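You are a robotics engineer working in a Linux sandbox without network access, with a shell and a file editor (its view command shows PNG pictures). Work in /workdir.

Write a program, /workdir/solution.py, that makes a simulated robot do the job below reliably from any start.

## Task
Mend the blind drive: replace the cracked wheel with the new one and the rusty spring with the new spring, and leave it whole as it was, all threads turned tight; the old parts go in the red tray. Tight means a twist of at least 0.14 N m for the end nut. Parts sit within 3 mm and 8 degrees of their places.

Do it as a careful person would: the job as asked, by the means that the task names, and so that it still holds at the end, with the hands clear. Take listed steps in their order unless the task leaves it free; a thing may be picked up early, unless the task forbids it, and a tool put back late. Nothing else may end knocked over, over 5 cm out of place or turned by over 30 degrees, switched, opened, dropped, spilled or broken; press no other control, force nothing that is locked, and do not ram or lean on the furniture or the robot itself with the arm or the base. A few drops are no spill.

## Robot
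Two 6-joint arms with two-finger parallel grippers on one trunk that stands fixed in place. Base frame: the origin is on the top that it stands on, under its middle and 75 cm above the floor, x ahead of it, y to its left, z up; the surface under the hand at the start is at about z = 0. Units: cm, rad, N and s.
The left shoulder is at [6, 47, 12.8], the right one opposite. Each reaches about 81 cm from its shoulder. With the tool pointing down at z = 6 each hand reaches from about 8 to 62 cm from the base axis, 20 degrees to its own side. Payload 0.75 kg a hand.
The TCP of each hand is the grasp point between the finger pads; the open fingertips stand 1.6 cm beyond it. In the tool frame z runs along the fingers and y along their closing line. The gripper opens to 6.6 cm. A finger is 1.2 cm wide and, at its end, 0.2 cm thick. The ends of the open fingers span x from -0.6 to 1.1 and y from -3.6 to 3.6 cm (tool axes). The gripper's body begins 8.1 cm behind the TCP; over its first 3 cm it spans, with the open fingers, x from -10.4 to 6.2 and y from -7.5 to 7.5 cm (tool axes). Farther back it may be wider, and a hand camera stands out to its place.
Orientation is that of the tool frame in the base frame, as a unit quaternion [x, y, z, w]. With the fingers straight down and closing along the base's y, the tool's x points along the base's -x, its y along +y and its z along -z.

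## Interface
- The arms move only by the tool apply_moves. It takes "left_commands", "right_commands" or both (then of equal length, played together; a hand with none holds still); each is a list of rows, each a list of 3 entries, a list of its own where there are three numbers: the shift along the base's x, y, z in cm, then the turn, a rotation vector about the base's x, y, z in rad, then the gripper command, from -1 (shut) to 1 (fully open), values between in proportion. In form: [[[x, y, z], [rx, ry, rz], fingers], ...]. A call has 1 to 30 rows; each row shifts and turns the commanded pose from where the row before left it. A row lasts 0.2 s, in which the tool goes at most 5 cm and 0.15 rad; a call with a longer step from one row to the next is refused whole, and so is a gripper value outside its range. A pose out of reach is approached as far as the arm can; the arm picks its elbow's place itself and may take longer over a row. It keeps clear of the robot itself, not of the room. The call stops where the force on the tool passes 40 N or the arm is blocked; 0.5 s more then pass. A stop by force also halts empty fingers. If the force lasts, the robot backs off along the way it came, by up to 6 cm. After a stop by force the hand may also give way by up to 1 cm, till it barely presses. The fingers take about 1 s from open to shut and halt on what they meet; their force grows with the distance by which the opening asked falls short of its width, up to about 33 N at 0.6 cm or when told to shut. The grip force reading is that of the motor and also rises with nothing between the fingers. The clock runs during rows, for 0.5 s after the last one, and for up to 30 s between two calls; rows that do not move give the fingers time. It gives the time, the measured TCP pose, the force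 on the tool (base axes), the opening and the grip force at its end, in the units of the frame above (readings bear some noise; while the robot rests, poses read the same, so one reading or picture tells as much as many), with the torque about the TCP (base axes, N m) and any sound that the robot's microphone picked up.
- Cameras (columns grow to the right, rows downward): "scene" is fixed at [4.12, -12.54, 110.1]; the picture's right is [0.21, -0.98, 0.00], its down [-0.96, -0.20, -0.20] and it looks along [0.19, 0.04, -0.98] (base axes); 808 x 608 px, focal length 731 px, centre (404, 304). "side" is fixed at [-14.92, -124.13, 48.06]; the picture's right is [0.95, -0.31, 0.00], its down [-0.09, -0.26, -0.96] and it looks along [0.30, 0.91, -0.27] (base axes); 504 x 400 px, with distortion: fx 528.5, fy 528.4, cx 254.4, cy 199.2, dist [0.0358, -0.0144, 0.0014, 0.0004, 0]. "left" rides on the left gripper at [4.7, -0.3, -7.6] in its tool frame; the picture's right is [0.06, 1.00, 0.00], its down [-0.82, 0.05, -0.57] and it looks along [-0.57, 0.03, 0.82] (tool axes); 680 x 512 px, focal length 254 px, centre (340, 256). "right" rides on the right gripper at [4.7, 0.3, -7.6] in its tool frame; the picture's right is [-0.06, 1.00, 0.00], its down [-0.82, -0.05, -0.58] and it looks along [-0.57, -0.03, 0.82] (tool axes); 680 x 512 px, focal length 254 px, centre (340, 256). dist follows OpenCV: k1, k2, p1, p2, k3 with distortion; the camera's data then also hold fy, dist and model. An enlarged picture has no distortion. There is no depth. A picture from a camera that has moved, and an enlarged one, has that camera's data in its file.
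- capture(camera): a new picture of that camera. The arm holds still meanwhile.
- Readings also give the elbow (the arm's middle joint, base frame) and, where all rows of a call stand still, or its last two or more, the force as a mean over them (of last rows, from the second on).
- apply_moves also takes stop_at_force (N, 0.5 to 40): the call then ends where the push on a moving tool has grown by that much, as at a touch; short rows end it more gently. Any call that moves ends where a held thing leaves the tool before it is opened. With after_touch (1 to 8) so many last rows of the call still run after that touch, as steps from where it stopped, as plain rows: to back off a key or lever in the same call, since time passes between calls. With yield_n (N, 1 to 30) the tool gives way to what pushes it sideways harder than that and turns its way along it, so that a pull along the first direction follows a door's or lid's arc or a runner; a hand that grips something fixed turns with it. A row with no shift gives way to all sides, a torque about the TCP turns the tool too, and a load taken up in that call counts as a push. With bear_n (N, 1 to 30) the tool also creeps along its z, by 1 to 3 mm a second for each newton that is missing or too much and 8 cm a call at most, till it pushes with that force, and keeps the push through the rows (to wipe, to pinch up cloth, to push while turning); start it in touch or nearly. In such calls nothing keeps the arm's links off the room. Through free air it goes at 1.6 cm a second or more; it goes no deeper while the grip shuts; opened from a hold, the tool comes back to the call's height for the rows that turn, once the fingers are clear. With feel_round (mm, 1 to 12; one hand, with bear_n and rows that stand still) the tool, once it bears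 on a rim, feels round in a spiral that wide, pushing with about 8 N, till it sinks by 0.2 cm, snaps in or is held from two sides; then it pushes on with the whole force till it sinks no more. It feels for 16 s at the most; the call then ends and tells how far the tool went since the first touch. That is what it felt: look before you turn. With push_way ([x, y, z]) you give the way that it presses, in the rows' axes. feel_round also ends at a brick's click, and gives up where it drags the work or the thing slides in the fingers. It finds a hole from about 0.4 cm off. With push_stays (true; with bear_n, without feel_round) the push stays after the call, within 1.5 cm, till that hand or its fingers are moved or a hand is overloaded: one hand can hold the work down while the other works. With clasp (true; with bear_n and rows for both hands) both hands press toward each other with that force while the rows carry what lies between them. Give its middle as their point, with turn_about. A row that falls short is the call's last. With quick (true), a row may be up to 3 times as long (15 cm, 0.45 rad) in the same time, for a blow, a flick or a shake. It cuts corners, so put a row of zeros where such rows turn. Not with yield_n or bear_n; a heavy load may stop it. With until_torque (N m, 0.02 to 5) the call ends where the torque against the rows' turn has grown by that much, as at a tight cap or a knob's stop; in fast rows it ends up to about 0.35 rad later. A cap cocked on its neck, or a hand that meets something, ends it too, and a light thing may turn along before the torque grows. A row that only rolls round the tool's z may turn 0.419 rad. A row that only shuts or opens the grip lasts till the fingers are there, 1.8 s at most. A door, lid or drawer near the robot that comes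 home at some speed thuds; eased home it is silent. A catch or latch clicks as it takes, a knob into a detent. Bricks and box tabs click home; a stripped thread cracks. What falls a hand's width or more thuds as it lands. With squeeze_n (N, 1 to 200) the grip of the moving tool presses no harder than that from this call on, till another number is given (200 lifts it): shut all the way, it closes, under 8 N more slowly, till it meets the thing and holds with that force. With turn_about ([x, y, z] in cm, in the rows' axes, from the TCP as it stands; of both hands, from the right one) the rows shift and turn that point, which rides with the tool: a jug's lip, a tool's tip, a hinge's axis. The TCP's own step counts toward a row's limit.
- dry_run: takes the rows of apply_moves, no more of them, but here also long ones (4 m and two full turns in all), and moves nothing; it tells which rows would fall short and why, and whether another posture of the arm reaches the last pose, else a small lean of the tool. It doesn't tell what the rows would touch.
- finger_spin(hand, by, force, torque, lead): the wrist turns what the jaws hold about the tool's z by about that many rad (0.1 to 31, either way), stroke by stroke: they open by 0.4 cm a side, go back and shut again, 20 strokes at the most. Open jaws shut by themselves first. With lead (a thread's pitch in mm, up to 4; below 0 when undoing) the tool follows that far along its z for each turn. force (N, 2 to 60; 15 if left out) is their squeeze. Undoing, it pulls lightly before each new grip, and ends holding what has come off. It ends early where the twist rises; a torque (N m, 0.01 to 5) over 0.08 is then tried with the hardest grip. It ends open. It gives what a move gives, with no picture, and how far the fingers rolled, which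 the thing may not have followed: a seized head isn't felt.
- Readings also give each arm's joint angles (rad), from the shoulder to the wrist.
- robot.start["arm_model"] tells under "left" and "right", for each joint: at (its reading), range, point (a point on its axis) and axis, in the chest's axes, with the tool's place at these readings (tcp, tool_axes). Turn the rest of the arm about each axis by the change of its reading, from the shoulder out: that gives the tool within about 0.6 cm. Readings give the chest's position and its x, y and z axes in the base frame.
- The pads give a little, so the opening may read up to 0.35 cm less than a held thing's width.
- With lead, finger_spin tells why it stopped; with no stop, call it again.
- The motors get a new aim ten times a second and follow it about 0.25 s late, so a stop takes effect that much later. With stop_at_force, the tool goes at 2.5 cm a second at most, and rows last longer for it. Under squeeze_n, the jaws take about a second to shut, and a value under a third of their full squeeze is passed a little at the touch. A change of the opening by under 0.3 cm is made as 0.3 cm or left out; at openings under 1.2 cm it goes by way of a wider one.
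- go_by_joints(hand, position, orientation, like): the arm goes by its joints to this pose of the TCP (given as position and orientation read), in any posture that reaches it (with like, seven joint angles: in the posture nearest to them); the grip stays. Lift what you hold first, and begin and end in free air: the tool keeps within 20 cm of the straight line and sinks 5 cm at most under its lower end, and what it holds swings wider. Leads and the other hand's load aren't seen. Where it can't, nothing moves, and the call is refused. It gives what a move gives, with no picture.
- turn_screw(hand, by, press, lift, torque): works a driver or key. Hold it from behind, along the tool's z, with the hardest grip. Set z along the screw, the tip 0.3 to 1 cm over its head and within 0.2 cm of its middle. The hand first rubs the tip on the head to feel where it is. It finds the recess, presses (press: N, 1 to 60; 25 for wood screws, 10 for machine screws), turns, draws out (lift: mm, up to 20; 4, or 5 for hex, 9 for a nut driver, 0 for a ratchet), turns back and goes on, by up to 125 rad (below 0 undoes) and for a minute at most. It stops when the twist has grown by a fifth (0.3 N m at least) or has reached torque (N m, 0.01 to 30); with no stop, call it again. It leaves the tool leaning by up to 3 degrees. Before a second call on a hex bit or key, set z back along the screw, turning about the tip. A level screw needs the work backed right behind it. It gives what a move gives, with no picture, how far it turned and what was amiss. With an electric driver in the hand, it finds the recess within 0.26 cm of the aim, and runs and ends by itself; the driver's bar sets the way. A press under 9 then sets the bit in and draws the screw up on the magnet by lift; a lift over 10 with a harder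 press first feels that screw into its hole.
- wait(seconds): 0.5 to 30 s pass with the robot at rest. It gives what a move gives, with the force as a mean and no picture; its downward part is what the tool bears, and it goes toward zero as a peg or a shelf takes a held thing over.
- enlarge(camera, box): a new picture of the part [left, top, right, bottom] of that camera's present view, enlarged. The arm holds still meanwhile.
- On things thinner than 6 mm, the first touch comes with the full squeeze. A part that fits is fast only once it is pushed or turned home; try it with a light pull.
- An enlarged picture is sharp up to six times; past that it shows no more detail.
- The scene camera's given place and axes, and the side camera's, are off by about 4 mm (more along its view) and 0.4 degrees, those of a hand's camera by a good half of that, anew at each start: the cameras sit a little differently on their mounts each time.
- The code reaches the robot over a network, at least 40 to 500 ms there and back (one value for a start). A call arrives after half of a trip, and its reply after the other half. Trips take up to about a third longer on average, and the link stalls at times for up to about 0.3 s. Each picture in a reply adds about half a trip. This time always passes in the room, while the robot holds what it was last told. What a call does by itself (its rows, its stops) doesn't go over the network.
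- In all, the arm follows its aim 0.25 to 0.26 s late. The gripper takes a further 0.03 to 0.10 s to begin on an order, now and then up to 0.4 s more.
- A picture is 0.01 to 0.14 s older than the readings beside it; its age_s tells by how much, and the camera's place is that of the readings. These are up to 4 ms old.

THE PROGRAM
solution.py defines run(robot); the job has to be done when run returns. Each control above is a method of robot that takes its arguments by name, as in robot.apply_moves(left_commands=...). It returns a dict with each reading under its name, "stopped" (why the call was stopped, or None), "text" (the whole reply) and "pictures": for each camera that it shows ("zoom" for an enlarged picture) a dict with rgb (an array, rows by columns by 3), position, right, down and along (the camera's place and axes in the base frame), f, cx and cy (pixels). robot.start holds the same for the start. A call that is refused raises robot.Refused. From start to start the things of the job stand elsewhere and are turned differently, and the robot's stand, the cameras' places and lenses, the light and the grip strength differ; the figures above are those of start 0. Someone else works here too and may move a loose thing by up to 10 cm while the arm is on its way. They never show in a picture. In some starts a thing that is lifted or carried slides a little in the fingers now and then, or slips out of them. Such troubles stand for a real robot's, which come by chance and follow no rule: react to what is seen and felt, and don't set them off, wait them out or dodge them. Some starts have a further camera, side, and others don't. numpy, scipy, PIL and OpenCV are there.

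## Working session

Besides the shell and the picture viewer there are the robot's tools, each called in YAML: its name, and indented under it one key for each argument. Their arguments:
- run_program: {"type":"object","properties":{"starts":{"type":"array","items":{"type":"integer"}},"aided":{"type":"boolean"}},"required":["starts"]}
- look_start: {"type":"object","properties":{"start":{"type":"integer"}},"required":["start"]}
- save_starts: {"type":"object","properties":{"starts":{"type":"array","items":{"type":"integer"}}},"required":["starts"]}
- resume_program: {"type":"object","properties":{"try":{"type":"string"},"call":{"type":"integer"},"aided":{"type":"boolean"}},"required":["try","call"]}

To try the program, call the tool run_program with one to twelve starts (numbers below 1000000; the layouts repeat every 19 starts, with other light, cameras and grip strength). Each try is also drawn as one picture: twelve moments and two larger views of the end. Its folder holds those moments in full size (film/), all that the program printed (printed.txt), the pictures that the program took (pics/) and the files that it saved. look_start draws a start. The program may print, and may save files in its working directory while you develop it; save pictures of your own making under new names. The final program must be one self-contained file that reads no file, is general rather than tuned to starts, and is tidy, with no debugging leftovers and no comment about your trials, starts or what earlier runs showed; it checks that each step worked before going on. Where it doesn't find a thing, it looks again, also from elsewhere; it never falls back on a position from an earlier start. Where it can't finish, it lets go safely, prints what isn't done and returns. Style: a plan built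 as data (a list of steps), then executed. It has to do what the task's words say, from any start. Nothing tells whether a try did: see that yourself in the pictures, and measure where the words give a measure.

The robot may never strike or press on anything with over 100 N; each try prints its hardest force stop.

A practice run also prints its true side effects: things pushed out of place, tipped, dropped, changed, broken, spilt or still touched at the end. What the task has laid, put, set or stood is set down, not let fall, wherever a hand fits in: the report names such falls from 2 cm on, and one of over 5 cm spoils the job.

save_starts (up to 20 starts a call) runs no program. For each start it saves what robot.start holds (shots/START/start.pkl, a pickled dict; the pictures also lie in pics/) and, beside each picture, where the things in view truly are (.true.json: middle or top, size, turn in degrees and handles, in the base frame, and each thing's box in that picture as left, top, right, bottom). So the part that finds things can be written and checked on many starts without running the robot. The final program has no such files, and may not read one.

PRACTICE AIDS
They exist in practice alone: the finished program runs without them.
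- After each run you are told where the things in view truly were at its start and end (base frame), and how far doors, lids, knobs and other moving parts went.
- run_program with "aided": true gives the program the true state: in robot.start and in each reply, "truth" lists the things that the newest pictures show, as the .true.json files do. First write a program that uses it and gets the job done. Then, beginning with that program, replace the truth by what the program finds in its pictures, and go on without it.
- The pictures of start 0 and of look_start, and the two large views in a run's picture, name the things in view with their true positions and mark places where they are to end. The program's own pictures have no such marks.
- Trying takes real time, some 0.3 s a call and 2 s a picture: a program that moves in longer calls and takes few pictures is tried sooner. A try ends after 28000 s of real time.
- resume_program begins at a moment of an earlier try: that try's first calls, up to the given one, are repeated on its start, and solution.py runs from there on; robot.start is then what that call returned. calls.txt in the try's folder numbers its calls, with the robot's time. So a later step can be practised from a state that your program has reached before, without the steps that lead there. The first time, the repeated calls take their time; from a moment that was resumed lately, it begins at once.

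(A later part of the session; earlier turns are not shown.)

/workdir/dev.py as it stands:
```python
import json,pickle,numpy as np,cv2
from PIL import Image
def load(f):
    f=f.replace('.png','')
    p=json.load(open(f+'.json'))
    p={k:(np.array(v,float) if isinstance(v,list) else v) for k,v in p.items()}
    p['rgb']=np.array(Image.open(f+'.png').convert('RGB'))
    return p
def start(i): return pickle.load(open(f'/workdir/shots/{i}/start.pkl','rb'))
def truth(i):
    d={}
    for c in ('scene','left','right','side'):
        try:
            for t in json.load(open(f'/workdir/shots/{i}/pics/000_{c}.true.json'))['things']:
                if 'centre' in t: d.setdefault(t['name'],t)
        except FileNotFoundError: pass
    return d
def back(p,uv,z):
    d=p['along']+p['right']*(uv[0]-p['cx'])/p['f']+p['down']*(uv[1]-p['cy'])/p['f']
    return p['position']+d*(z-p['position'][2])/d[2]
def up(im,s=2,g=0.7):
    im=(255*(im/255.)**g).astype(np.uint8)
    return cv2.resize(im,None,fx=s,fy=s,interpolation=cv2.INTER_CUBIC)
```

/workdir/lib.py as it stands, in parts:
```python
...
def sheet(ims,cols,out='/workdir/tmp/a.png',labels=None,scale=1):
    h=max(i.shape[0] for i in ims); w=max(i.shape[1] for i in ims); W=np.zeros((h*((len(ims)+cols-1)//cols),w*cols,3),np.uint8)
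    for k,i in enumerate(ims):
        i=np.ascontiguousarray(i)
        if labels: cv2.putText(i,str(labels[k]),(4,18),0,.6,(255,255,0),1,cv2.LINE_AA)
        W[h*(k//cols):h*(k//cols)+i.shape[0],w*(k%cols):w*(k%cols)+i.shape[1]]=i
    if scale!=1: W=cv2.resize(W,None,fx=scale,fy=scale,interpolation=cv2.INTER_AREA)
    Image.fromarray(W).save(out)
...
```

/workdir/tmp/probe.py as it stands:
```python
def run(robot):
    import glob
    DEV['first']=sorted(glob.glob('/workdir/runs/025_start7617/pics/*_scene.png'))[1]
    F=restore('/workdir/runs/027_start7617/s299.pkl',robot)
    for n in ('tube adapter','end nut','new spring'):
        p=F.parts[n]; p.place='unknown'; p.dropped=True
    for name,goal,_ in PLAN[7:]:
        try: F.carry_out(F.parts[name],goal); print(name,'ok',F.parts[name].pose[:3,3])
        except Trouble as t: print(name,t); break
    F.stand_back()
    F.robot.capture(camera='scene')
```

run_program:
  starts: [11400,11401,11402,11403,11404,11406,11407,11410,11412,11413,11415,11417]

```text
start 11400: the simulator could not run this start; take another

start 11401: the simulator could not run this start; take another

start 11402: the program ran to its end; ended at 807 s after 489 calls; force stops 0; side effects: none; picture: runs/032_start11402/film.png
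truly, at the start (base frame, cm): blind bracket block middle [35.8, 11.5, 5.8], turned -60.0 degrees; chain guard middle [35.8, 11.5, 3.9], turned -60.0 degrees; new wheel middle [24.5, 36.4, 1.9], turned -25.0 degrees; new spring middle [37.1, 25.7, 1.5], turned 153.0 degrees; tube adapter middle [35.8, 11.5, 6.5], turned -60.0 degrees; brass collar middle [35.8, 11.5, 8.7], turned -60.0 degrees; end nut middle [35.8, 11.5, 10.0], turned -60.0 degrees; cracked wheel middle [35.8, 11.5, 4.7], turned -60.0 degrees; red tray top [24.4, -17.3, 1.0], turned -93.0 degrees; red tray middle [24.4, -17.3, 1.7], turned -93.0 degrees; green work board middle [33.1, 10.2, 0.3], turned -93.0 degrees; blind drive leaflet middle [62.3, 10.6, 13.3], turned -91.0 degrees; square bowl middle [52.4, 59.6, 17.1], turned -63.0 degrees; square bowl middle [59.1, -34.7, 2.2], turned -58.0 degrees
truly, at the end (base frame, cm): blind bracket block middle [35.5, 11.7, 5.8], turned -59.0 degrees; chain guard middle [35.5, 11.7, 3.9], turned -59.0 degrees; new wheel middle [35.5, 11.8, 4.7], turned -41.0 degrees; new spring middle [35.5, 11.8, 6.9], turned 152.0 degrees; tube adapter middle [35.5, 11.7, 6.5], turned -62.0 degrees; brass collar middle [35.5, 11.8, 8.8], turned -61.0 degrees; end nut middle [35.5, 11.7, 10.0], turned -126.0 degrees; cracked wheel middle [24.5, -19.3, 2.3], turned -131.0 degrees; rusty spring middle [25.0, -14.0, 1.9], turned -67.0 degrees; red tray top [24.4, -17.3, 1.0], turned -94.0 degrees; square bowl middle [52.4, 59.6, 17.1], turned -63.0 degrees; red tray middle [24.4, -17.3, 1.7], turned -94.0 degrees; square bowl middle [48.6, 72.1, 17.2], turned -81.0 degrees; wire rack middle [55.5, 67.9, 8.6], turned -75.0 degrees; square bowl middle [59.1, -34.7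, 2.2], turned -58.0 degrees; green work board middle [33.0, 10.2, 0.3], turned -93.0 degrees
The blind drive is mended.

start 11403: the program ran to its end; ended at 784 s after 504 calls; force stops 0; side effects: none; picture: runs/032_start11403/film.png
truly, at the start (base frame, cm): blind bracket block middle [25.2, -4.0, 5.8], turned -97.0 degrees; chain guard middle [25.2, -4.0, 3.9], turned -97.0 degrees; new wheel middle [10.6, 21.8, 1.3], turned 131.0 degrees; new spring middle [28.8, 20.2, 1.5], turned -161.0 degrees; tube adapter middle [25.2, -4.0, 6.5], turned -97.0 degrees; brass collar middle [25.2, -4.0, 8.7], turned -97.0 degrees; end nut middle [25.2, -4.0, 10.0], turned -97.0 degrees; cracked wheel middle [25.2, -4.0, 4.7], turned -97.0 degrees; red tray top [20.2, -26.7, 1.0], turned -93.0 degrees; green work board middle [28.5, 1.0, 0.3], turned -93.0 degrees; blind drive leaflet middle [57.2, 0.4, 13.3], turned -91.0 degrees; red tray middle [20.2, -26.7, 1.7], turned -93.0 degrees; square bowl middle [50.1, -49.4, 2.2], turned -100.0 degrees
truly, at the end (base frame, cm): blind bracket block middle [25.1, -4.1, 5.8], turned -97.0 degrees; chain guard middle [25.2, -4.1, 3.9], turned -97.0 degrees; new wheel middle [25.1, -4.1, 4.7], turned -149.0 degrees; new spring middle [25.1, -4.1, 6.9], turned -79.0 degrees; tube adapter middle [25.1, -4.1, 6.5], turned -22.0 degrees; brass collar middle [25.2, -4.1, 8.8], turned -37.0 degrees; end nut middle [25.1, -4.1, 10.0], turned 144.0 degrees; cracked wheel middle [20.1, -28.8, 2.3], turned -94.0 degrees; rusty spring middle [20.6, -23.3, 1.9], turned -77.0 degrees; red tray top [20.3, -26.4, 1.0], turned -93.0 degrees; square bowl middle [41.4, 52.4, 17.1], turned -83.0 degrees;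 square bowl middle [42.0, 65.4, 17.2], turned -101.0 degrees; wire rack middle [47.0, 59.2, 8.6], turned -95.0 degrees; red tray middle [20.3, -26.4, 1.7], turned -93.0 degrees; square bowl middle [50.1, -49.4, 2.2], turned -100.0 degrees; square bowl middle [51.4, 64.3, 17.1], turned -86.0 degrees
The blind drive is mended.

start 11404: the program ran to its end; ended at 776 s after 514 calls; force stops 0; side effects: none; picture: runs/032_start11404/film.png
truly, at the start (base frame, cm): blind bracket block middle [25.7, -6.5, 5.8], turned -108.0 degrees; chain guard middle [25.7, -6.5, 3.9], turned -108.0 degrees; new wheel middle [24.4, 24.1, 1.9], turned -180.0 degrees; new spring middle [31.4, 22.8, 1.5], turned -137.0 degrees; tube adapter middle [25.7, -6.5, 6.5], turned -108.0 degrees; brass collar middle [25.7, -6.5, 8.7], turned -108.0 degrees; end nut middle [25.7, -6.5, 10.0], turned -108.0 degrees; cracked wheel middle [25.7, -6.5, 4.7], turned -108.0 degrees; red tray top [24.1, -24.5, 1.0], turned -93.0 degrees; green work board middle [32.6, 3.1, 0.3], turned -93.0 degrees; red tray middle [24.1, -24.5, 1.7], turned -93.0 degrees; blind drive leaflet middle [61.4, 9.5, 13.3], turned -91.0 degrees; square bowl middle [55.6, -43.4, 2.2], turned -99.0 degrees
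truly, at the end (base frame, cm): blind bracket block middle [25.6, -6.6, 5.8], turned -108.0 degrees; chain guard middle [25.6, -6.6, 3.9], turned -107.0 degrees; new wheel middle [25.6, -6.7, 4.7], turned 147.0 degrees; new spring middle [25.6, -6.7, 6.9], turned -172.0 degrees; tube adapter middle [25.6, -6.6, 6.5], turned -108.0 degrees; brass collar middle [25.6, -6.6, 8.8], turned -91.0 degrees; end nut middle [25.6, -6.6, 10.0], turned 158.0 degrees; cracked wheel middle [24.2, -26.8, 2.3], turned -125.0 degrees; rusty spring middle [24.2, -21.2, 1.9], turned -88.0 degrees; red tray top [24.1, -24.4, 1.0], turned -93.0 degrees; red tray middle [24.1, -24.4, 1.7], turned -93.0 degrees; square bowl middle [51.3, 59.7, 17.1], turned -72.0 degrees; square bowl middle [55.6, -43.4, 2.2], turned -99.0 degrees; square bowl middle [49.5, 72.6, 17.2], turned -90.0 degrees; wire rack middle [55.6, 67.4, 8.6], turned -84.0 degrees; red towel middle [6.6, 74.0, 2.1], its own corners [[9.6, 79.1, 0.1], [11.0, 67.7, 0.1], [6.4, 70.2, 3.7], [3.9, 84.6, 0.1]], 27% lying open
The blind drive is mended.

start 11406: the program ran to its end; ended at 815 s after 510 calls; force stops 0; side effects: none; picture: runs/032_start11406/film.png
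truly, at the start (base frame, cm): blind bracket block middle [31.1, 6.7, 5.8], turned -71.0 degrees; chain guard middle [31.1, 6.7, 3.9], turned -71.0 degrees; new wheel middle [24.1, 29.0, 1.9], turned 69.0 degrees; new spring middle [36.2, 25.8, 1.5], turned 60.0 degrees; tube adapter middle [31.1, 6.7, 6.5], turned -71.0 degrees; brass collar middle [31.1, 6.7, 8.7], turned -71.0 degrees; end nut middle [31.1, 6.7, 10.0], turned -71.0 degrees; cracked wheel middle [31.1, 6.7, 4.7], turned -71.0 degrees; red tray top [27.5, -23.8, 1.0], turned -86.0 degrees; green work board middle [32.6, 4.6, 0.3], turned -86.0 degrees; red tray middle [27.5, -23.8, 1.7], turned -86.0 degrees; blind drive leaflet middle [61.9, 2.7, 13.3], turned -90.0 degrees; square bowl middle [43.5, 59.5, 17.1], turned -85.0 degrees
truly, at the end (base frame, cm): blind bracket block middle [31.2, 6.6, 5.8], turned -71.0 degrees; chain guard middle [31.2, 6.6, 3.9], turned -71.0 degrees; new wheel middle [31.2, 6.5, 4.7], turned 56.0 degrees; new spring middle [31.2, 6.6, 6.9], turned 4.0 degrees; tube adapter middle [31.2, 6.5, 6.5], turned -72.0 degrees; brass collar middle [31.2, 6.6, 8.8], turned -101.0 degrees; end nut middle [31.2, 6.6, 10.0], turned -148.0 degrees; cracked wheel middle [28.2, -26.2, 2.3], turned -101.0 degrees; rusty spring middle [27.4, -20.5, 1.9], turned -85.0 degrees; red tray top [27.6, -23.7, 1.0], turned -86.0 degrees; square bowl middle [43.5, 59.5, 17.1], turned -85.0 degrees; red tray middle [27.6, -23.7, 1.7], turned -86.0 degrees; wire rack middle [49.4, 66.1, 8.6], turned -97.0 degrees; square bowl middle [60.5, -45.2, 2.2], turned -52.0 degrees; red towel middle [6.6, 74.0, 2.1], its own corners [[9.6, 79.1, 0.1], [11.0, 67.7, 0.1], [6.4, 70.2, 3.7], [3.9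, 84.6, 0.1]], 27% lying open
The blind drive is mended.

start 11407: the simulator could not run this start; take another

start 11410: the program ran to its end; ended at 949 s after 509 calls; force stops 0; side effects: none; picture: runs/032_start11410/film.png
truly, at the start (base frame, cm): blind bracket block middle [24.2, -8.8, 5.8], turned -77.0 degrees; chain guard middle [24.2, -8.8, 3.9], turned -77.0 degrees; new wheel middle [16.0, 21.2, 1.9], turned 41.0 degrees; new spring middle [35.4, 18.5, 1.5], turned -110.0 degrees; tube adapter middle [24.2, -8.8, 6.5], turned -77.0 degrees; brass collar middle [24.2, -8.8, 8.7], turned -77.0 degrees; end nut middle [24.2, -8.8, 10.0], turned -77.0 degrees; cracked wheel middle [24.2, -8.8, 4.7], turned -77.0 degrees; red tray top [23.2, -28.1, 1.0], turned -88.0 degrees; green work board middle [29.3, 0.1, 0.3], turned -88.0 degrees; red tray middle [23.2, -28.1, 1.7], turned -88.0 degrees; blind drive leaflet middle [57.2, 5.3, 13.3], turned -89.0 degrees; square bowl middle [54.9, -42.4, 2.2], turned -123.0 degrees
truly, at the end (base frame, cm): blind bracket block middle [24.2, -8.9, 5.8], turned -77.0 degrees; chain guard middle [24.1, -8.9, 3.9], turned -77.0 degrees; new wheel middle [24.1, -8.9, 4.7], turned 50.0 degrees; new spring middle [24.1, -8.9, 6.9], turned -51.0 degrees; tube adapter middle [24.2, -8.9, 6.5], turned -91.0 degrees; brass collar middle [24.2, -8.9, 8.8], turned -106.0 degrees; end nut middle [24.2, -8.9, 10.0], turned -172.0 degrees; cracked wheel middle [23.1, -30.3, 2.3], turned -88.0 degrees; rusty spring middle [23.1, -25.0, 1.9], turned -57.0 degrees; red tray top [23.3, -28.1, 1.0], turned -88.0 degrees; square bowl middle [46.1, 54.8, 17.1], turned -68.0 degrees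; red tray middle [23.3, -28.1, 1.7], turned -88.0 degrees; wire rack middle [49.9, 62.7, 8.6], turned -80.0 degrees; square bowl middle [54.9, -42.4, 2.2], turned -123.0 degrees; square bowl middle [52.9, 68.8, 17.1], turned -72.0 degrees; red towel middle [1.6, 69.0, 2.1], its own corners [[4.6, 74.1, 0.1], [6.0, 62.7, 0.1], [1.4, 65.2, 3.7], [-1.1, 79.6, 0.1]], 27% lying open
brass collar: it is not where it was
The blind drive is mended.

start 11412: the program ran to its end; ended at 840 s after 527 calls; force stops 0; side effects: none; picture: runs/032_start11412/film.png
truly, at the start (base frame, cm): blind bracket block middle [30.2, -4.4, 5.8], turned -130.0 degrees; chain guard middle [30.2, -4.4, 3.9], turned -130.0 degrees; new wheel middle [17.9, 24.8, 1.9], turned 10.0 degrees; new spring middle [35.8, 25.2, 1.5], turned 88.0 degrees; tube adapter middle [30.2, -4.4, 6.5], turned -130.0 degrees; brass collar middle [30.2, -4.4, 8.7], turned -130.0 degrees; end nut middle [30.2, -4.4, 10.0], turned -130.0 degrees; cracked wheel middle [30.2, -4.4, 4.7], turned -130.0 degrees; red tray top [23.8, -24.4, 1.0], turned -89.0 degrees; green work board middle [30.5, 3.6, 0.3], turned -89.0 degrees; red tray middle [23.8, -24.4, 1.7], turned -89.0 degrees; blind drive leaflet middle [58.8, 4.2, 13.3], turned -94.0 degrees; square bowl middle [59.1, -46.7, 2.2], turned -102.0 degrees
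truly, at the end (base frame, cm): blind bracket block middle [30.2, -4.5, 5.8], turned -130.0 degrees; chain guard middle [30.2, -4.5, 3.9], turned -130.0 degrees; new wheel middle [30.2, -4.5, 4.7], turned 137.0 degrees; new spring middle [30.2, -4.5, 6.9], turned 51.0 degrees; tube adapter middle [30.2, -4.5, 6.5], turned -130.0 degrees; brass collar middle [30.2, -4.5, 8.8], turned -117.0 degrees; end nut middle [30.2, -4.5, 10.0], turned 104.0 degrees; cracked wheel middle [23.7, -26.3, 2.3], turned -122.0 degrees; rusty spring middle [23.9, -20.6, 1.9], turned -107.0 degrees; red tray top [23.8, -24.4, 1.0], turned -89.0 degrees; square bowl middle [45.9, 58.9, 17.1], turned -86.0 degrees; red tray middle [23.8, -24.4, 1.7], turned -89.0 degrees; wire rack middle [51.9, 65.4, 8.6], turned -98.0 degrees; square bowl middle [59.1, -46.7, 2.2], turned -102.0 degrees
The blind drive is mended.

start 11413: the program ran to its end; ended at 913 s after 523 calls; force stops 0; side effects: none; picture: runs/032_start11413/film.png
truly, at the start (base frame, cm): blind bracket block middle [28.4, 2.1, 5.8], turned -78.0 degrees; chain guard middle [28.4, 2.1, 3.9], turned -78.0 degrees; new wheel middle [14.3, 23.8, 1.9], turned 74.0 degrees; new spring middle [35.2, 19.4, 1.5], turned -128.0 degrees; tube adapter middle [28.4, 2.1, 6.5], turned -78.0 degrees; brass collar middle [28.4, 2.1, 8.7], turned -78.0 degrees; end nut middle [28.4, 2.1, 10.0], turned -78.0 degrees; cracked wheel middle [28.4, 2.1, 4.7], turned -78.0 degrees; red tray top [18.6, -23.5, 1.0], turned -94.0 degrees; green work board middle [27.6, 3.9, 0.3], turned -94.0 degrees; red tray middle [18.6, -23.5, 1.7], turned -94.0 degrees; blind drive leaflet middle [56.8, -0.9, 13.3], turned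 -89.0 degrees
truly, at the end (base frame, cm): blind bracket block middle [28.5, 2.0, 5.8], turned -78.0 degrees; chain guard middle [28.5, 2.0, 3.9], turned -79.0 degrees; new wheel middle [28.5, 2.0, 4.7], turned 83.0 degrees; new spring middle [28.5, 2.0, 6.9], turned 166.0 degrees; tube adapter middle [28.5, 2.0, 6.5], turned -77.0 degrees; brass collar middle [28.5, 2.1, 8.8], turned -62.0 degrees; end nut middle [28.5, 2.0, 10.0], turned 176.0 degrees; cracked wheel middle [18.5, -25.4, 2.3], turned -138.0 degrees; rusty spring middle [18.9, -20.0, 1.9], turned 100.0 degrees; red tray top [18.6, -23.5, 1.0], turned -94.0 degrees; square bowl middle [44.0, 57.9, 17.1], turned -81.0 degrees; red tray middle [18.6, -23.5, 1.7], turned -94.0 degrees; wire rack middle [49.4, 64.9, 8.6], turned -93.0 degrees; square bowl middle [44.1, 70.9, 17.2], turned -99.0 degrees; square bowl middle [54.9, -51.5, 2.2], turned -60.0 degrees; square bowl middle [53.6, 70.1, 17.1], turned -84.0 degrees
The blind drive is mended.

start 11415: the program ran to its end; ended at 776 s after 509 calls; force stops 0; side effects: none; picture: runs/032_start11415/film.png
truly, at the start (base frame, cm): blind bracket block middle [32.7, 4.4, 5.8], turned -80.0 degrees; chain guard middle [32.7, 4.4, 3.9], turned -80.0 degrees; new wheel middle [19.0, 25.7, 1.9], turned 178.0 degrees; new spring middle [28.0, 21.4, 1.5], turned -167.0 degrees; tube adapter middle [32.7, 4.4, 6.5], turned -80.0 degrees; brass collar middle [32.7, 4.4, 8.7], turned -80.0 degrees; end nut middle [32.7, 4.4, 10.0], turned -80.0 degrees; cracked wheel middle [32.7, 4.4, 4.7], turned -80.0 degrees; red tray top [19.2, -26.3, 1.0], turned -91.0 degrees; green work board middle [26.7, 1.6, 0.3], turned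 -91.0 degrees; red tray middle [19.2, -26.3, 1.7], turned -91.0 degrees; blind drive leaflet middle [57.1, 0.8, 13.3], turned -92.0 degrees; square bowl middle [49.0, 50.3, 17.1], turned -79.0 degrees; square bowl middle [54.0, -43.7, 2.2], turned -98.0 degrees
truly, at the end (base frame, cm): blind bracket block middle [32.7, 4.5, 5.8], turned -80.0 degrees; chain guard middle [32.7, 4.5, 3.9], turned -80.0 degrees; new wheel middle [32.6, 4.5, 4.7], turned 174.0 degrees; new spring middle [32.7, 4.5, 6.9], turned 174.0 degrees; tube adapter middle [32.7, 4.5, 6.5], turned -89.0 degrees; brass collar middle [32.7, 4.6, 8.8], turned 57.0 degrees; end nut middle [32.7, 4.5, 10.0], turned -174.0 degrees; cracked wheel middle [19.3, -28.5, 2.3], turned -85.0 degrees; rusty spring middle [19.3, -22.9, 1.9], turned -90.0 degrees; red tray top [19.0, -26.2, 1.0], turned -90.0 degrees; square bowl middle [49.0, 50.3, 17.1], turned -79.0 degrees; red tray middle [19.0, -26.2, 1.7], turned -90.0 degrees; square bowl middle [48.8, 63.3, 17.2], turned -97.0 degrees; wire rack middle [54.3, 57.4, 8.6], turned -91.0 degrees; square bowl middle [54.0, -43.7, 2.2], turned -98.0 degrees
The blind drive is mended.

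start 11417: the program ran to its end; ended at 809 s after 508 calls; force stops 0; side effects: none; picture: runs/032_start11417/film.png
truly, at the start (base frame, cm): blind bracket block middle [26.6, 8.3, 5.8], turned -94.0 degrees; chain guard middle [26.6, 8.3, 3.9], turned -94.0 degrees; new wheel middle [21.7, 24.6, 1.9], turned 158.0 degrees; new spring middle [32.1, 26.1, 1.5], turned 166.0 degrees; tube adapter middle [26.6, 8.3, 6.5], turned -94.0 degrees; brass collar middle [26.6, 8.3, 8.7], turned -94.0 degrees; end nut middle [26.6, 8.3, 10.0], turned -94.0 degrees; cracked wheel middle [26.6, 8.3, 4.7], turned -94.0 degrees; red tray top [27.3, -23.8, 1.0], turned -89.0 degrees; green work board middle [34.1, 4.3, 0.3], turned -89.0 degrees; red tray middle [27.3, -23.8, 1.7], turned -89.0 degrees; blind drive leaflet middle [61.6, -0.9, 13.3], turned -89.0 degrees; square bowl middle [48.9, 60.7, 17.1], turned -76.0 degrees; wire rack middle [53.8, 68.1, 8.6], turned -88.0 degrees
truly, at the end (base frame, cm): blind bracket block middle [26.3, 8.8, 5.8], turned -94.0 degrees; chain guard middle [26.3, 8.8, 3.9], turned -93.0 degrees; new wheel middle [26.3, 8.8, 4.7], turned 152.0 degrees; new spring middle [26.3, 8.8, 6.9], turned 145.0 degrees; tube adapter middle [26.3, 8.8, 6.5], turned -94.0 degrees; brass collar middle [26.3, 8.8, 8.8], turned -139.0 degrees; end nut middle [26.3, 8.8, 10.0], turned -169.0 degrees; cracked wheel middle [27.3, -25.6, 2.3], turned -118.0 degrees; rusty spring middle [27.2, -20.0, 1.9], turned -148.0 degrees; red tray top [27.4, -23.5, 1.0], turned -89.0 degrees; red tray middle [27.4, -23.5, 1.7], turned -89.0 degrees; square bowl middle [55.6, -40.5, 2.2], turned -79.0 degrees; wire rack middle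 [53.8, 68.1, 8.6], turned -88.0 degrees
The blind drive is mended.
```

```bash
cd /workdir && cat runs/032_start11410/printed.txt && ls runs/032_start11410 runs/032_start11410/pics | head -120 | tr '\n' ' '
```

```text
brass collar: it is not where it was
The blind drive is mended.
runs/032_start11410: calls.txt film film.png pics printed.txt solution.py  runs/032_start11410/pics: 000_left.json 000_left.png 000_right.json 000_right.png 000_scene.json 000_scene.png 000_side.json 000_side.png 006_scene.json 006_scene.png 007_scene.json 007_scene.png 008_zoom.json 008_zoom.png 009_zoom.json 009_zoom.png 010_zoom.json 010_zoom.png 011_zoom.json 011_zoom.png 014_right.json 014_right.png 015_zoom.json 015_zoom.png 019_zoom.json 019_zoom.png 034_zoom.json 034_zoom.png 043_zoom.json 043_zoom.png 052_zoom.json 052_zoom.png 063_zoom.json 063_zoom.png 076_zoom.json 076_zoom.png 089_zoom.json 089_zoom.png 100_zoom.json 100_zoom.png 101_scene.json 101_scene.png 113_zoom.json 113_zoom.png 115_zoom.json 115_zoom.png 127_zoom.json 127_zoom.png 128_scene.json 128_scene.png 130_scene.json 130_scene.png 141_zoom.json 141_zoom.png 143_zoom.json 143_zoom.png 156_zoom.json 156_zoom.png 157_scene.json 157_scene.png 159_scene.json 159_scene.png 170_zoom.json 170_zoom.png 172_zoom.json 172_zoom.png 184_zoom.json 184_zoom.png 187_right.json 187_right.png 198_zoom.json 198_zoom.png 200_zoom.json 200_zoom.png 212_zoom.json 212_zoom.png 218_zoom.json 218_zoom.png 220_right.json 220_right.png 231_zoom.json 231_zoom.png 234_left.json 234_left.png 235_zoom.json 235_zoom.png 237_zoom.json 237_zoom.png 245_scene.json 245_scene.png 255_zoom.json 255_zoom.png 259_zoom.json 259_zoom.png 271_zoom.json 271_zoom.png 274_zoom.json 274_zoom.png 303_zoom.json 303_zoom.png 307_zoom.json 307_zoom.png 314_scene.json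 314_scene.png 324_zoom.json 324_zoom.png 328_zoom.json 328_zoom.png 336_zoom.json 336_zoom.png 339_zoom.json 
```

View /workdir/runs/032_start11410/film.png

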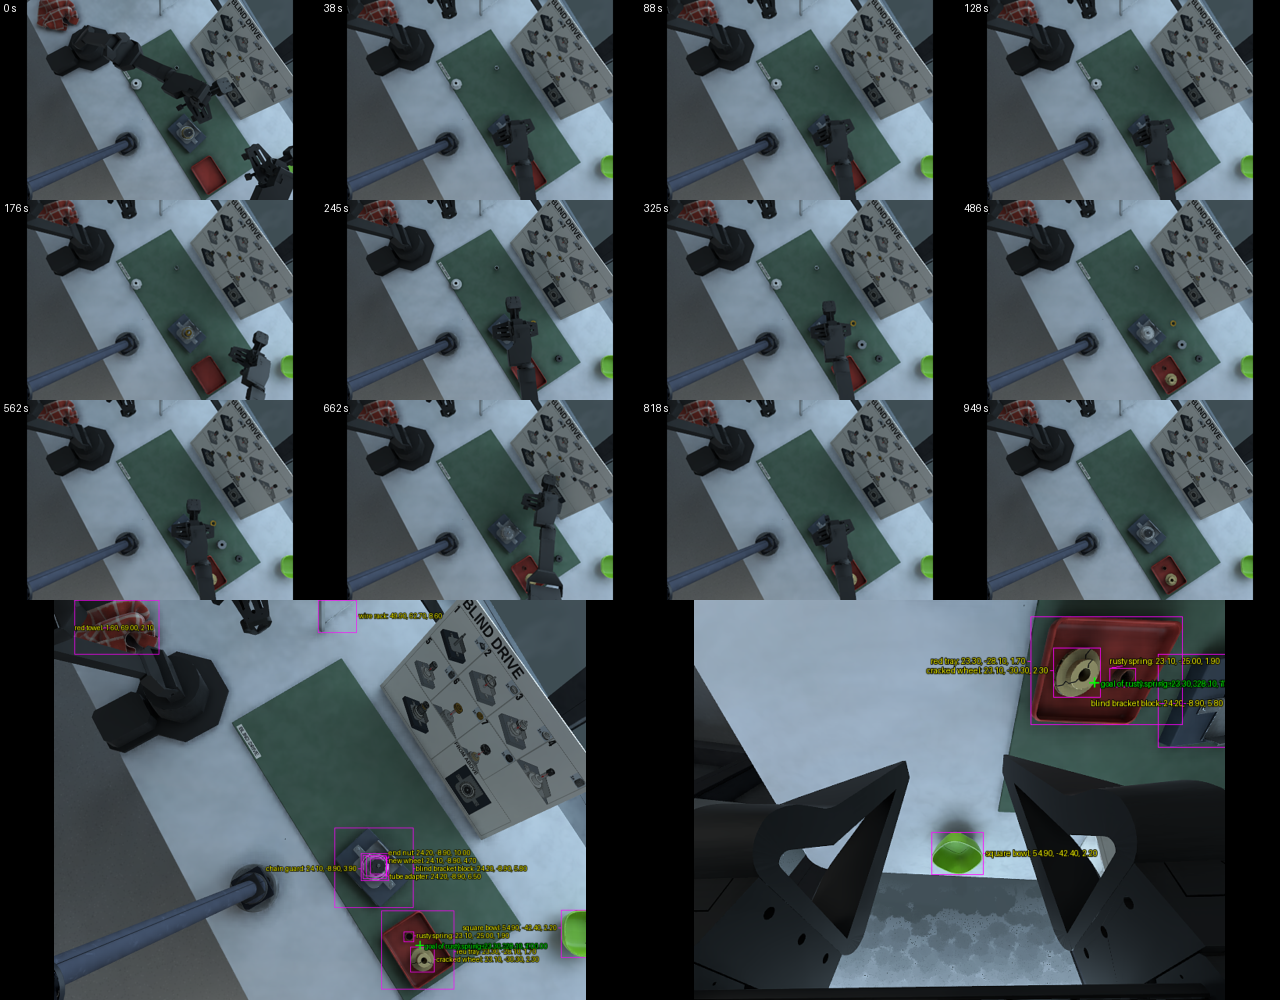

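```bash
cd /workdir && ls runs/032_start11410/pics/*.png | xargs -n1 basename | tr '\n' ' '; echo; sed -n '355,400p' runs/032_start11410/calls.txt | cut -c1-160; cat show.py | head -40
```

```text
000_left.png 000_right.png 000_scene.png 000_side.png 006_scene.png 007_scene.png 008_zoom.png 009_zoom.png 010_zoom.png 011_zoom.png 014_right.png 015_zoom.png 019_zoom.png 034_zoom.png 043_zoom.png 052_zoom.png 063_zoom.png 076_zoom.png 089_zoom.png 100_zoom.png 101_scene.png 113_zoom.png 115_zoom.png 127_zoom.png 128_scene.png 130_scene.png 141_zoom.png 143_zoom.png 156_zoom.png 157_scene.png 159_scene.png 170_zoom.png 172_zoom.png 184_zoom.png 187_right.png 198_zoom.png 200_zoom.png 212_zoom.png 218_zoom.png 220_right.png 231_zoom.png 234_left.png 235_zoom.png 237_zoom.png 245_scene.png 255_zoom.png 259_zoom.png 271_zoom.png 274_zoom.png 303_zoom.png 307_zoom.png 314_scene.png 324_zoom.png 328_zoom.png 336_zoom.png 339_zoom.png 363_zoom.png 365_zoom.png 374_zoom.png 377_zoom.png 403_zoom.png 405_zoom.png 409_zoom.png 410_zoom.png 413_zoom.png 421_zoom.png 424_zoom.png 442_zoom.png 444_zoom.png 452_zoom.png 455_zoom.png 469_zoom.png 472_zoom.png 483_zoom.png 493_zoom.png 501_zoom.png 510_zoom.png 520_zoom.png 531_zoom.png 541_zoom.png 
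355 635.4 s apply_moves
356 636.9 s apply_moves
357 639.0 s apply_moves
358 640.2 s apply_moves
359 640.6 s enlarge
360 644.7 s apply_moves
361 645.1 s enlarge
362 646.7 s apply_moves
363 650.3 s apply_moves
364 654.4 s apply_moves
365 655.0 s enlarge
366 656.1 s enlarge
367 662.3 s apply_moves
368 662.6 s enlarge
369 665.2 s apply_moves
370 666.5 s apply_moves
371 667.7 s apply_moves
372 669.0 s apply_moves
373 670.8 s apply_moves
374 672.7 s apply_moves
375 676.4 s apply_moves
376 676.8 s enlarge
377 679.2 s apply_moves
378 680.5 s apply_moves
379 680.9 s enlarge
380 682.5 s apply_moves
381 683.8 s apply_moves
382 685.1 s apply_moves
383 686.5 s apply_moves
384 688.0 s apply_moves
385 689.5 s apply_moves
386 690.7 s apply_moves
387 692.2 s apply_moves
388 693.7 s apply_moves
389 695.2 s apply_moves
390 696.6 s apply_moves
391 698.1 s apply_moves
392 699.1 s apply_moves
393 700.6 s apply_moves
394 702.5 s apply_moves
395 703.8 s apply_moves
396 704.1 s enlarge
397 709.2 s apply_moves
398 709.6 s enlarge
399 712.2 s apply_moves
400 713.7 s apply_moves
# show.py run filter [cols scale] : views with their fitted outlines
import sys,re; from lib import *
V=[v for v in views(sys.argv[1]) if re.search(sys.argv[2],v['file']+' '+v['tag'])]
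ims=[draw(v['pic'],lambda e:v['edges'],v['pose']) for v in V]
sheet(ims,int(sys.argv[3]) if len(sys.argv)>3 else 4,labels=['%s %s %.2f'%(v['file'],v['tag'],v['support']) for v in V],scale=float(sys.argv[4]) if len(sys.argv)>4 else .7); print(len(V))
```

```bash
cd /workdir && python3 -c "
from lib import *
ims=[np.array(Image.open(f'runs/032_start11410/pics/{n}_zoom.png').convert('RGB')) for n in ('141','403','405','409','410','413')]
sheet(ims,3,labels=['141','403','405','409','410','413'],scale=.7)
"
```

```text
(no output)
```

View /workdir/tmp/a.png

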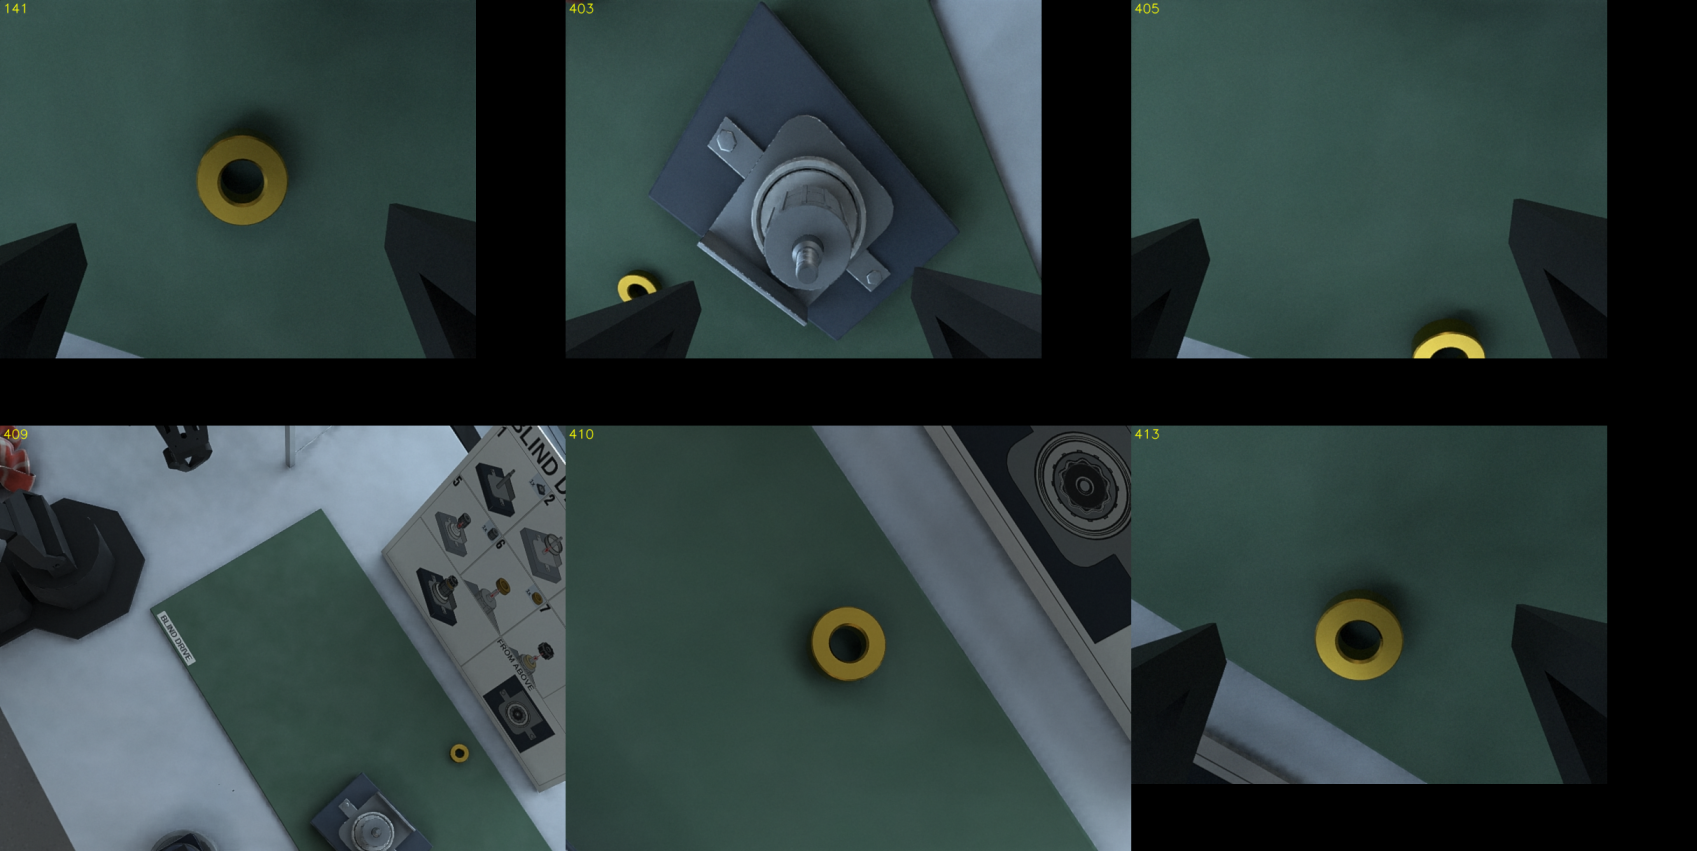

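```bash
cd /workdir && cat build.py; sed -n '295,302p' runs/027_start7617/calls.txt | cut -c1-120; wc -l runs/027_start7617/calls.txt; ls runs/027_start7617/*.pkl | grep '/s' | tr '\n' ' '; tail -20 runs/030_start7617/said.txt; cat runs/030_start7617/printed.txt; head -5 runs/030_start7617/calls.txt; grep -n "def run" -A14 runs/030_start7617/solution.py | tail -16
```

```text
import sys,glob
fs=sys.argv[1:] or sorted(glob.glob('/workdir/src/[a-y]_*.py'))
src='\n\n'.join(open(f).read().rstrip('\n')+'\n' for f in fs)
open('/workdir/solution.py','w').write(src)
compile(src,'solution.py','exec')
295 474.4 s apply_moves
296 476.0 s apply_moves
297 476.8 s go_by_joints
298 481.0 s apply_moves
299 481.0 s capture
300 486.9 s apply_moves
301 487.0 s enlarge
302 488.5 s apply_moves
344 runs/027_start7617/calls.txt
runs/027_start7617/s260.pkl runs/027_start7617/s273.pkl runs/027_start7617/s286.pkl runs/027_start7617/s299.pkl runs/027_start7617/s312.pkl runs/027_start7617/s325.pkl runs/027_start7617/s344.pkl [543 810s] end nut hand -> pin
[554 829s] end nut hand -> pin
[567 848s] end nut table -> pin
[575 861s] end nut hand -> pin
[590 880s] end nut hand -> pin
[603 896s] end nut table -> pin
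[611 907s] end nut hand -> pin
[627 926s] end nut hand -> pin
[640 942s] end nut table -> pin
[648 952s] end nut hand -> pin
[664 973s] end nut hand -> pin
[678 990s] end nut table -> pin
[686 1000s] end nut hand -> pin
[701 1019s] end nut hand -> pin
[715 1036s] end nut table -> pin
[723 1047s] end nut hand -> pin
[739 1067s] end nut hand -> pin
[752 1084s] end nut table -> pin
[760 1094s] end nut hand -> pin
[776 1115s] end nut hand -> table
new wheel ok [0.04 0.03 2.76]
new spring ok [-0.01  0.03  5.32]
tube adapter ok [ 0.01 -0.01  4.18]
brass collar ok [ 0.02 -0.01  7.63]
end nut: it met no seat
end nut: it met no ground
end nut: it met no seat
end nut: it met no seat
end nut: it met no seat
end nut: it met no seat
end nut: it met no seat
end nut: it met no seat
end nut gave up on the end nut
1 1.3 s go_by_joints
2 4.4 s apply_moves
3 5.1 s go_by_joints
4 9.1 s apply_moves
5 9.3 s capture
1627-        fitter.stand_back()
1628-    except (Trouble, robot.Refused) as trouble:
1629-        print(f'The hands are not clear: {trouble}.')
1630-
--
1750:def run(robot):
1751-    import glob
1752-    DEV['first']=sorted(glob.glob('/workdir/runs/025_start7617/pics/*_scene.png'))[1]
1753-    F=restore('/workdir/runs/027_start7617/s299.pkl',robot)
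1754-    for n in ('tube adapter','end nut','new spring'):
1755-        p=F.parts[n]; p.place='unknown'; p.dropped=True
1756-    for name,goal,_ in PLAN[7:]:
1757-        try: F.carry_out(F.parts[name],goal); print(name,'ok',F.parts[name].pose[:3,3])
1758-        except Trouble as t: print(name,t); break
1759-    F.stand_back()
1760-    F.robot.capture(camera='scene')
```

```bash
cd /workdir && python3 build.py src/[a-y]_*.py devkit.py tmp/probe.py
```

```text
(no output)
```

resume_program:
  try: "027_start7617"
  call: 299
  aided: true

```text
start 7617: the program ran to its end; ended at 1345 s after 480 calls; force stops 2, the hardest at 42 N; side effects: none; picture: runs/033_start7617/film.png
truly, at the start (base frame, cm): blind bracket block middle [26.6, 8.3, 5.8], turned -94.0 degrees; chain guard middle [26.6, 8.3, 3.9], turned -94.0 degrees; new wheel middle [21.7, 24.6, 1.9], turned 158.0 degrees; new spring middle [32.1, 26.1, 1.5], turned 166.0 degrees; tube adapter middle [26.6, 8.3, 6.5], turned -94.0 degrees; brass collar middle [26.6, 8.3, 8.7], turned -94.0 degrees; end nut middle [26.6, 8.3, 10.0], turned -94.0 degrees; cracked wheel middle [26.6, 8.3, 4.7], turned -94.0 degrees; red tray top [27.3, -23.8, 1.0], turned -89.0 degrees; green work board middle [34.1, 4.3, 0.3], turned -89.0 degrees; red tray middle [27.3, -23.8, 1.7], turned -89.0 degrees; blind drive leaflet middle [61.6, -0.9, 13.3], turned -89.0 degrees; square bowl middle [55.6, -40.5, 2.2], turned -79.0 degrees
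truly, at the end (base frame, cm): blind bracket block middle [26.6, 8.3, 5.8], turned -94.0 degrees; chain guard middle [26.7, 8.3, 3.9], turned -94.0 degrees; new wheel middle [26.7, 8.3, 4.7], turned -175.0 degrees; new spring middle [26.7, 8.3, 6.9], turned 97.0 degrees; tube adapter middle [26.7, 8.3, 6.5], turned -51.0 degrees; brass collar middle [26.7, 8.3, 8.8], turned -110.0 degrees; end nut middle [26.6, 8.3, 10.0], turned -173.0 degrees; cracked wheel middle [27.3, -25.8, 2.3], turned -59.0 degrees; rusty spring middle [27.5, -19.8, 1.9], turned 45.0 degrees; red tray top [27.4, -23.7, 1.0], turned -89.0 degrees; square bowl middle [48.9, 60.7, 17.1], turned -76.0 degrees; red tray middle [27.4, -23.7, 1.7], turned -89.0 degrees; square bowl middle [55.6, -40.5, 2.2], turned -79.0 degrees; square bowl middle [48.0, 73.7, 17.2], turned -94.0 degrees; wire rack middle [53.8, 68.1, 8.6], turned -88.0 degrees; red towel middle [6.6, 74.0, 2.1], its own corners [[9.6, 79.1, 0.1], [11.0, 67.7, 0.1], [6.4, 70.2, 3.7], [3.9, 84.6, 0.1]], 27% lying open
new wheel ok [0.04 0.05 2.74]
new spring ok [0.03 0.05 5.09]
tube adapter ok [-0.02 -0.01  4.21]
brass collar ok [0.   0.01 7.61]
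end nut: it slides past its thread, so it is the wrong way up
end nut: the left arm was stopped: stopped in row 3 (left hand): the force on the tool passed its limit at 41 N (the readings are from after the stop); the commanded pose is now the measured one
end nut: the left arm was stopped: stopped in row 2 (left hand): the force on the tool passed its limit at 42 N (the readings are from after the stop); the commanded pose is now the measured one
end nut ok [-0.05 -0.04  9.5 ]
end nut ok [-0.01 -0.02  8.66]
```

```bash
cd /workdir && python3 build.py && cmp solution.py old/solution_032.py && grep -n "end nut" runs/033_start7617/said.txt | tail -32; grep -n "STOP" runs/033_start7617/trace.txt | cut -c1-100; uptime; nproc
```

```text
17:[510 768s] end nut unknown -> pin
18:[514 772s] end nut table -> pin
19:[525 793s] end nut hand -> pin
20:[540 815s] end nut hand -> pin
21:[559 856s] end nut table -> pin
22:[581 938s] end nut table -> pin
23:[602 1007s] end nut table -> pin
24:[622 1060s] end nut hand -> pin
25:[637 1086s] end nut table -> pin
26:[649 1100s] end nut hand -> pin
27:[663 1123s] end nut table -> pin
28:[673 1149s] end nut hand -> pin
29:[688 1167s] end nut likely pin -> pin
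30:[690 1168s] end nut pin -> tight
371:[578]    STOP stopped in row 3 (left hand): the force on the tool passed its limit at 41 N (the 
394:[599]    STOP stopped in row 2 (left hand): the force on the tool passed its limit at 42 N (the 
596:[754]    STOP stopped in row 28 (left hand): the torque grew by the amount asked; the commanded 
 14:38:08 up 20:37,  0 users,  load average: 0.00, 0.02, 0.00
2
```

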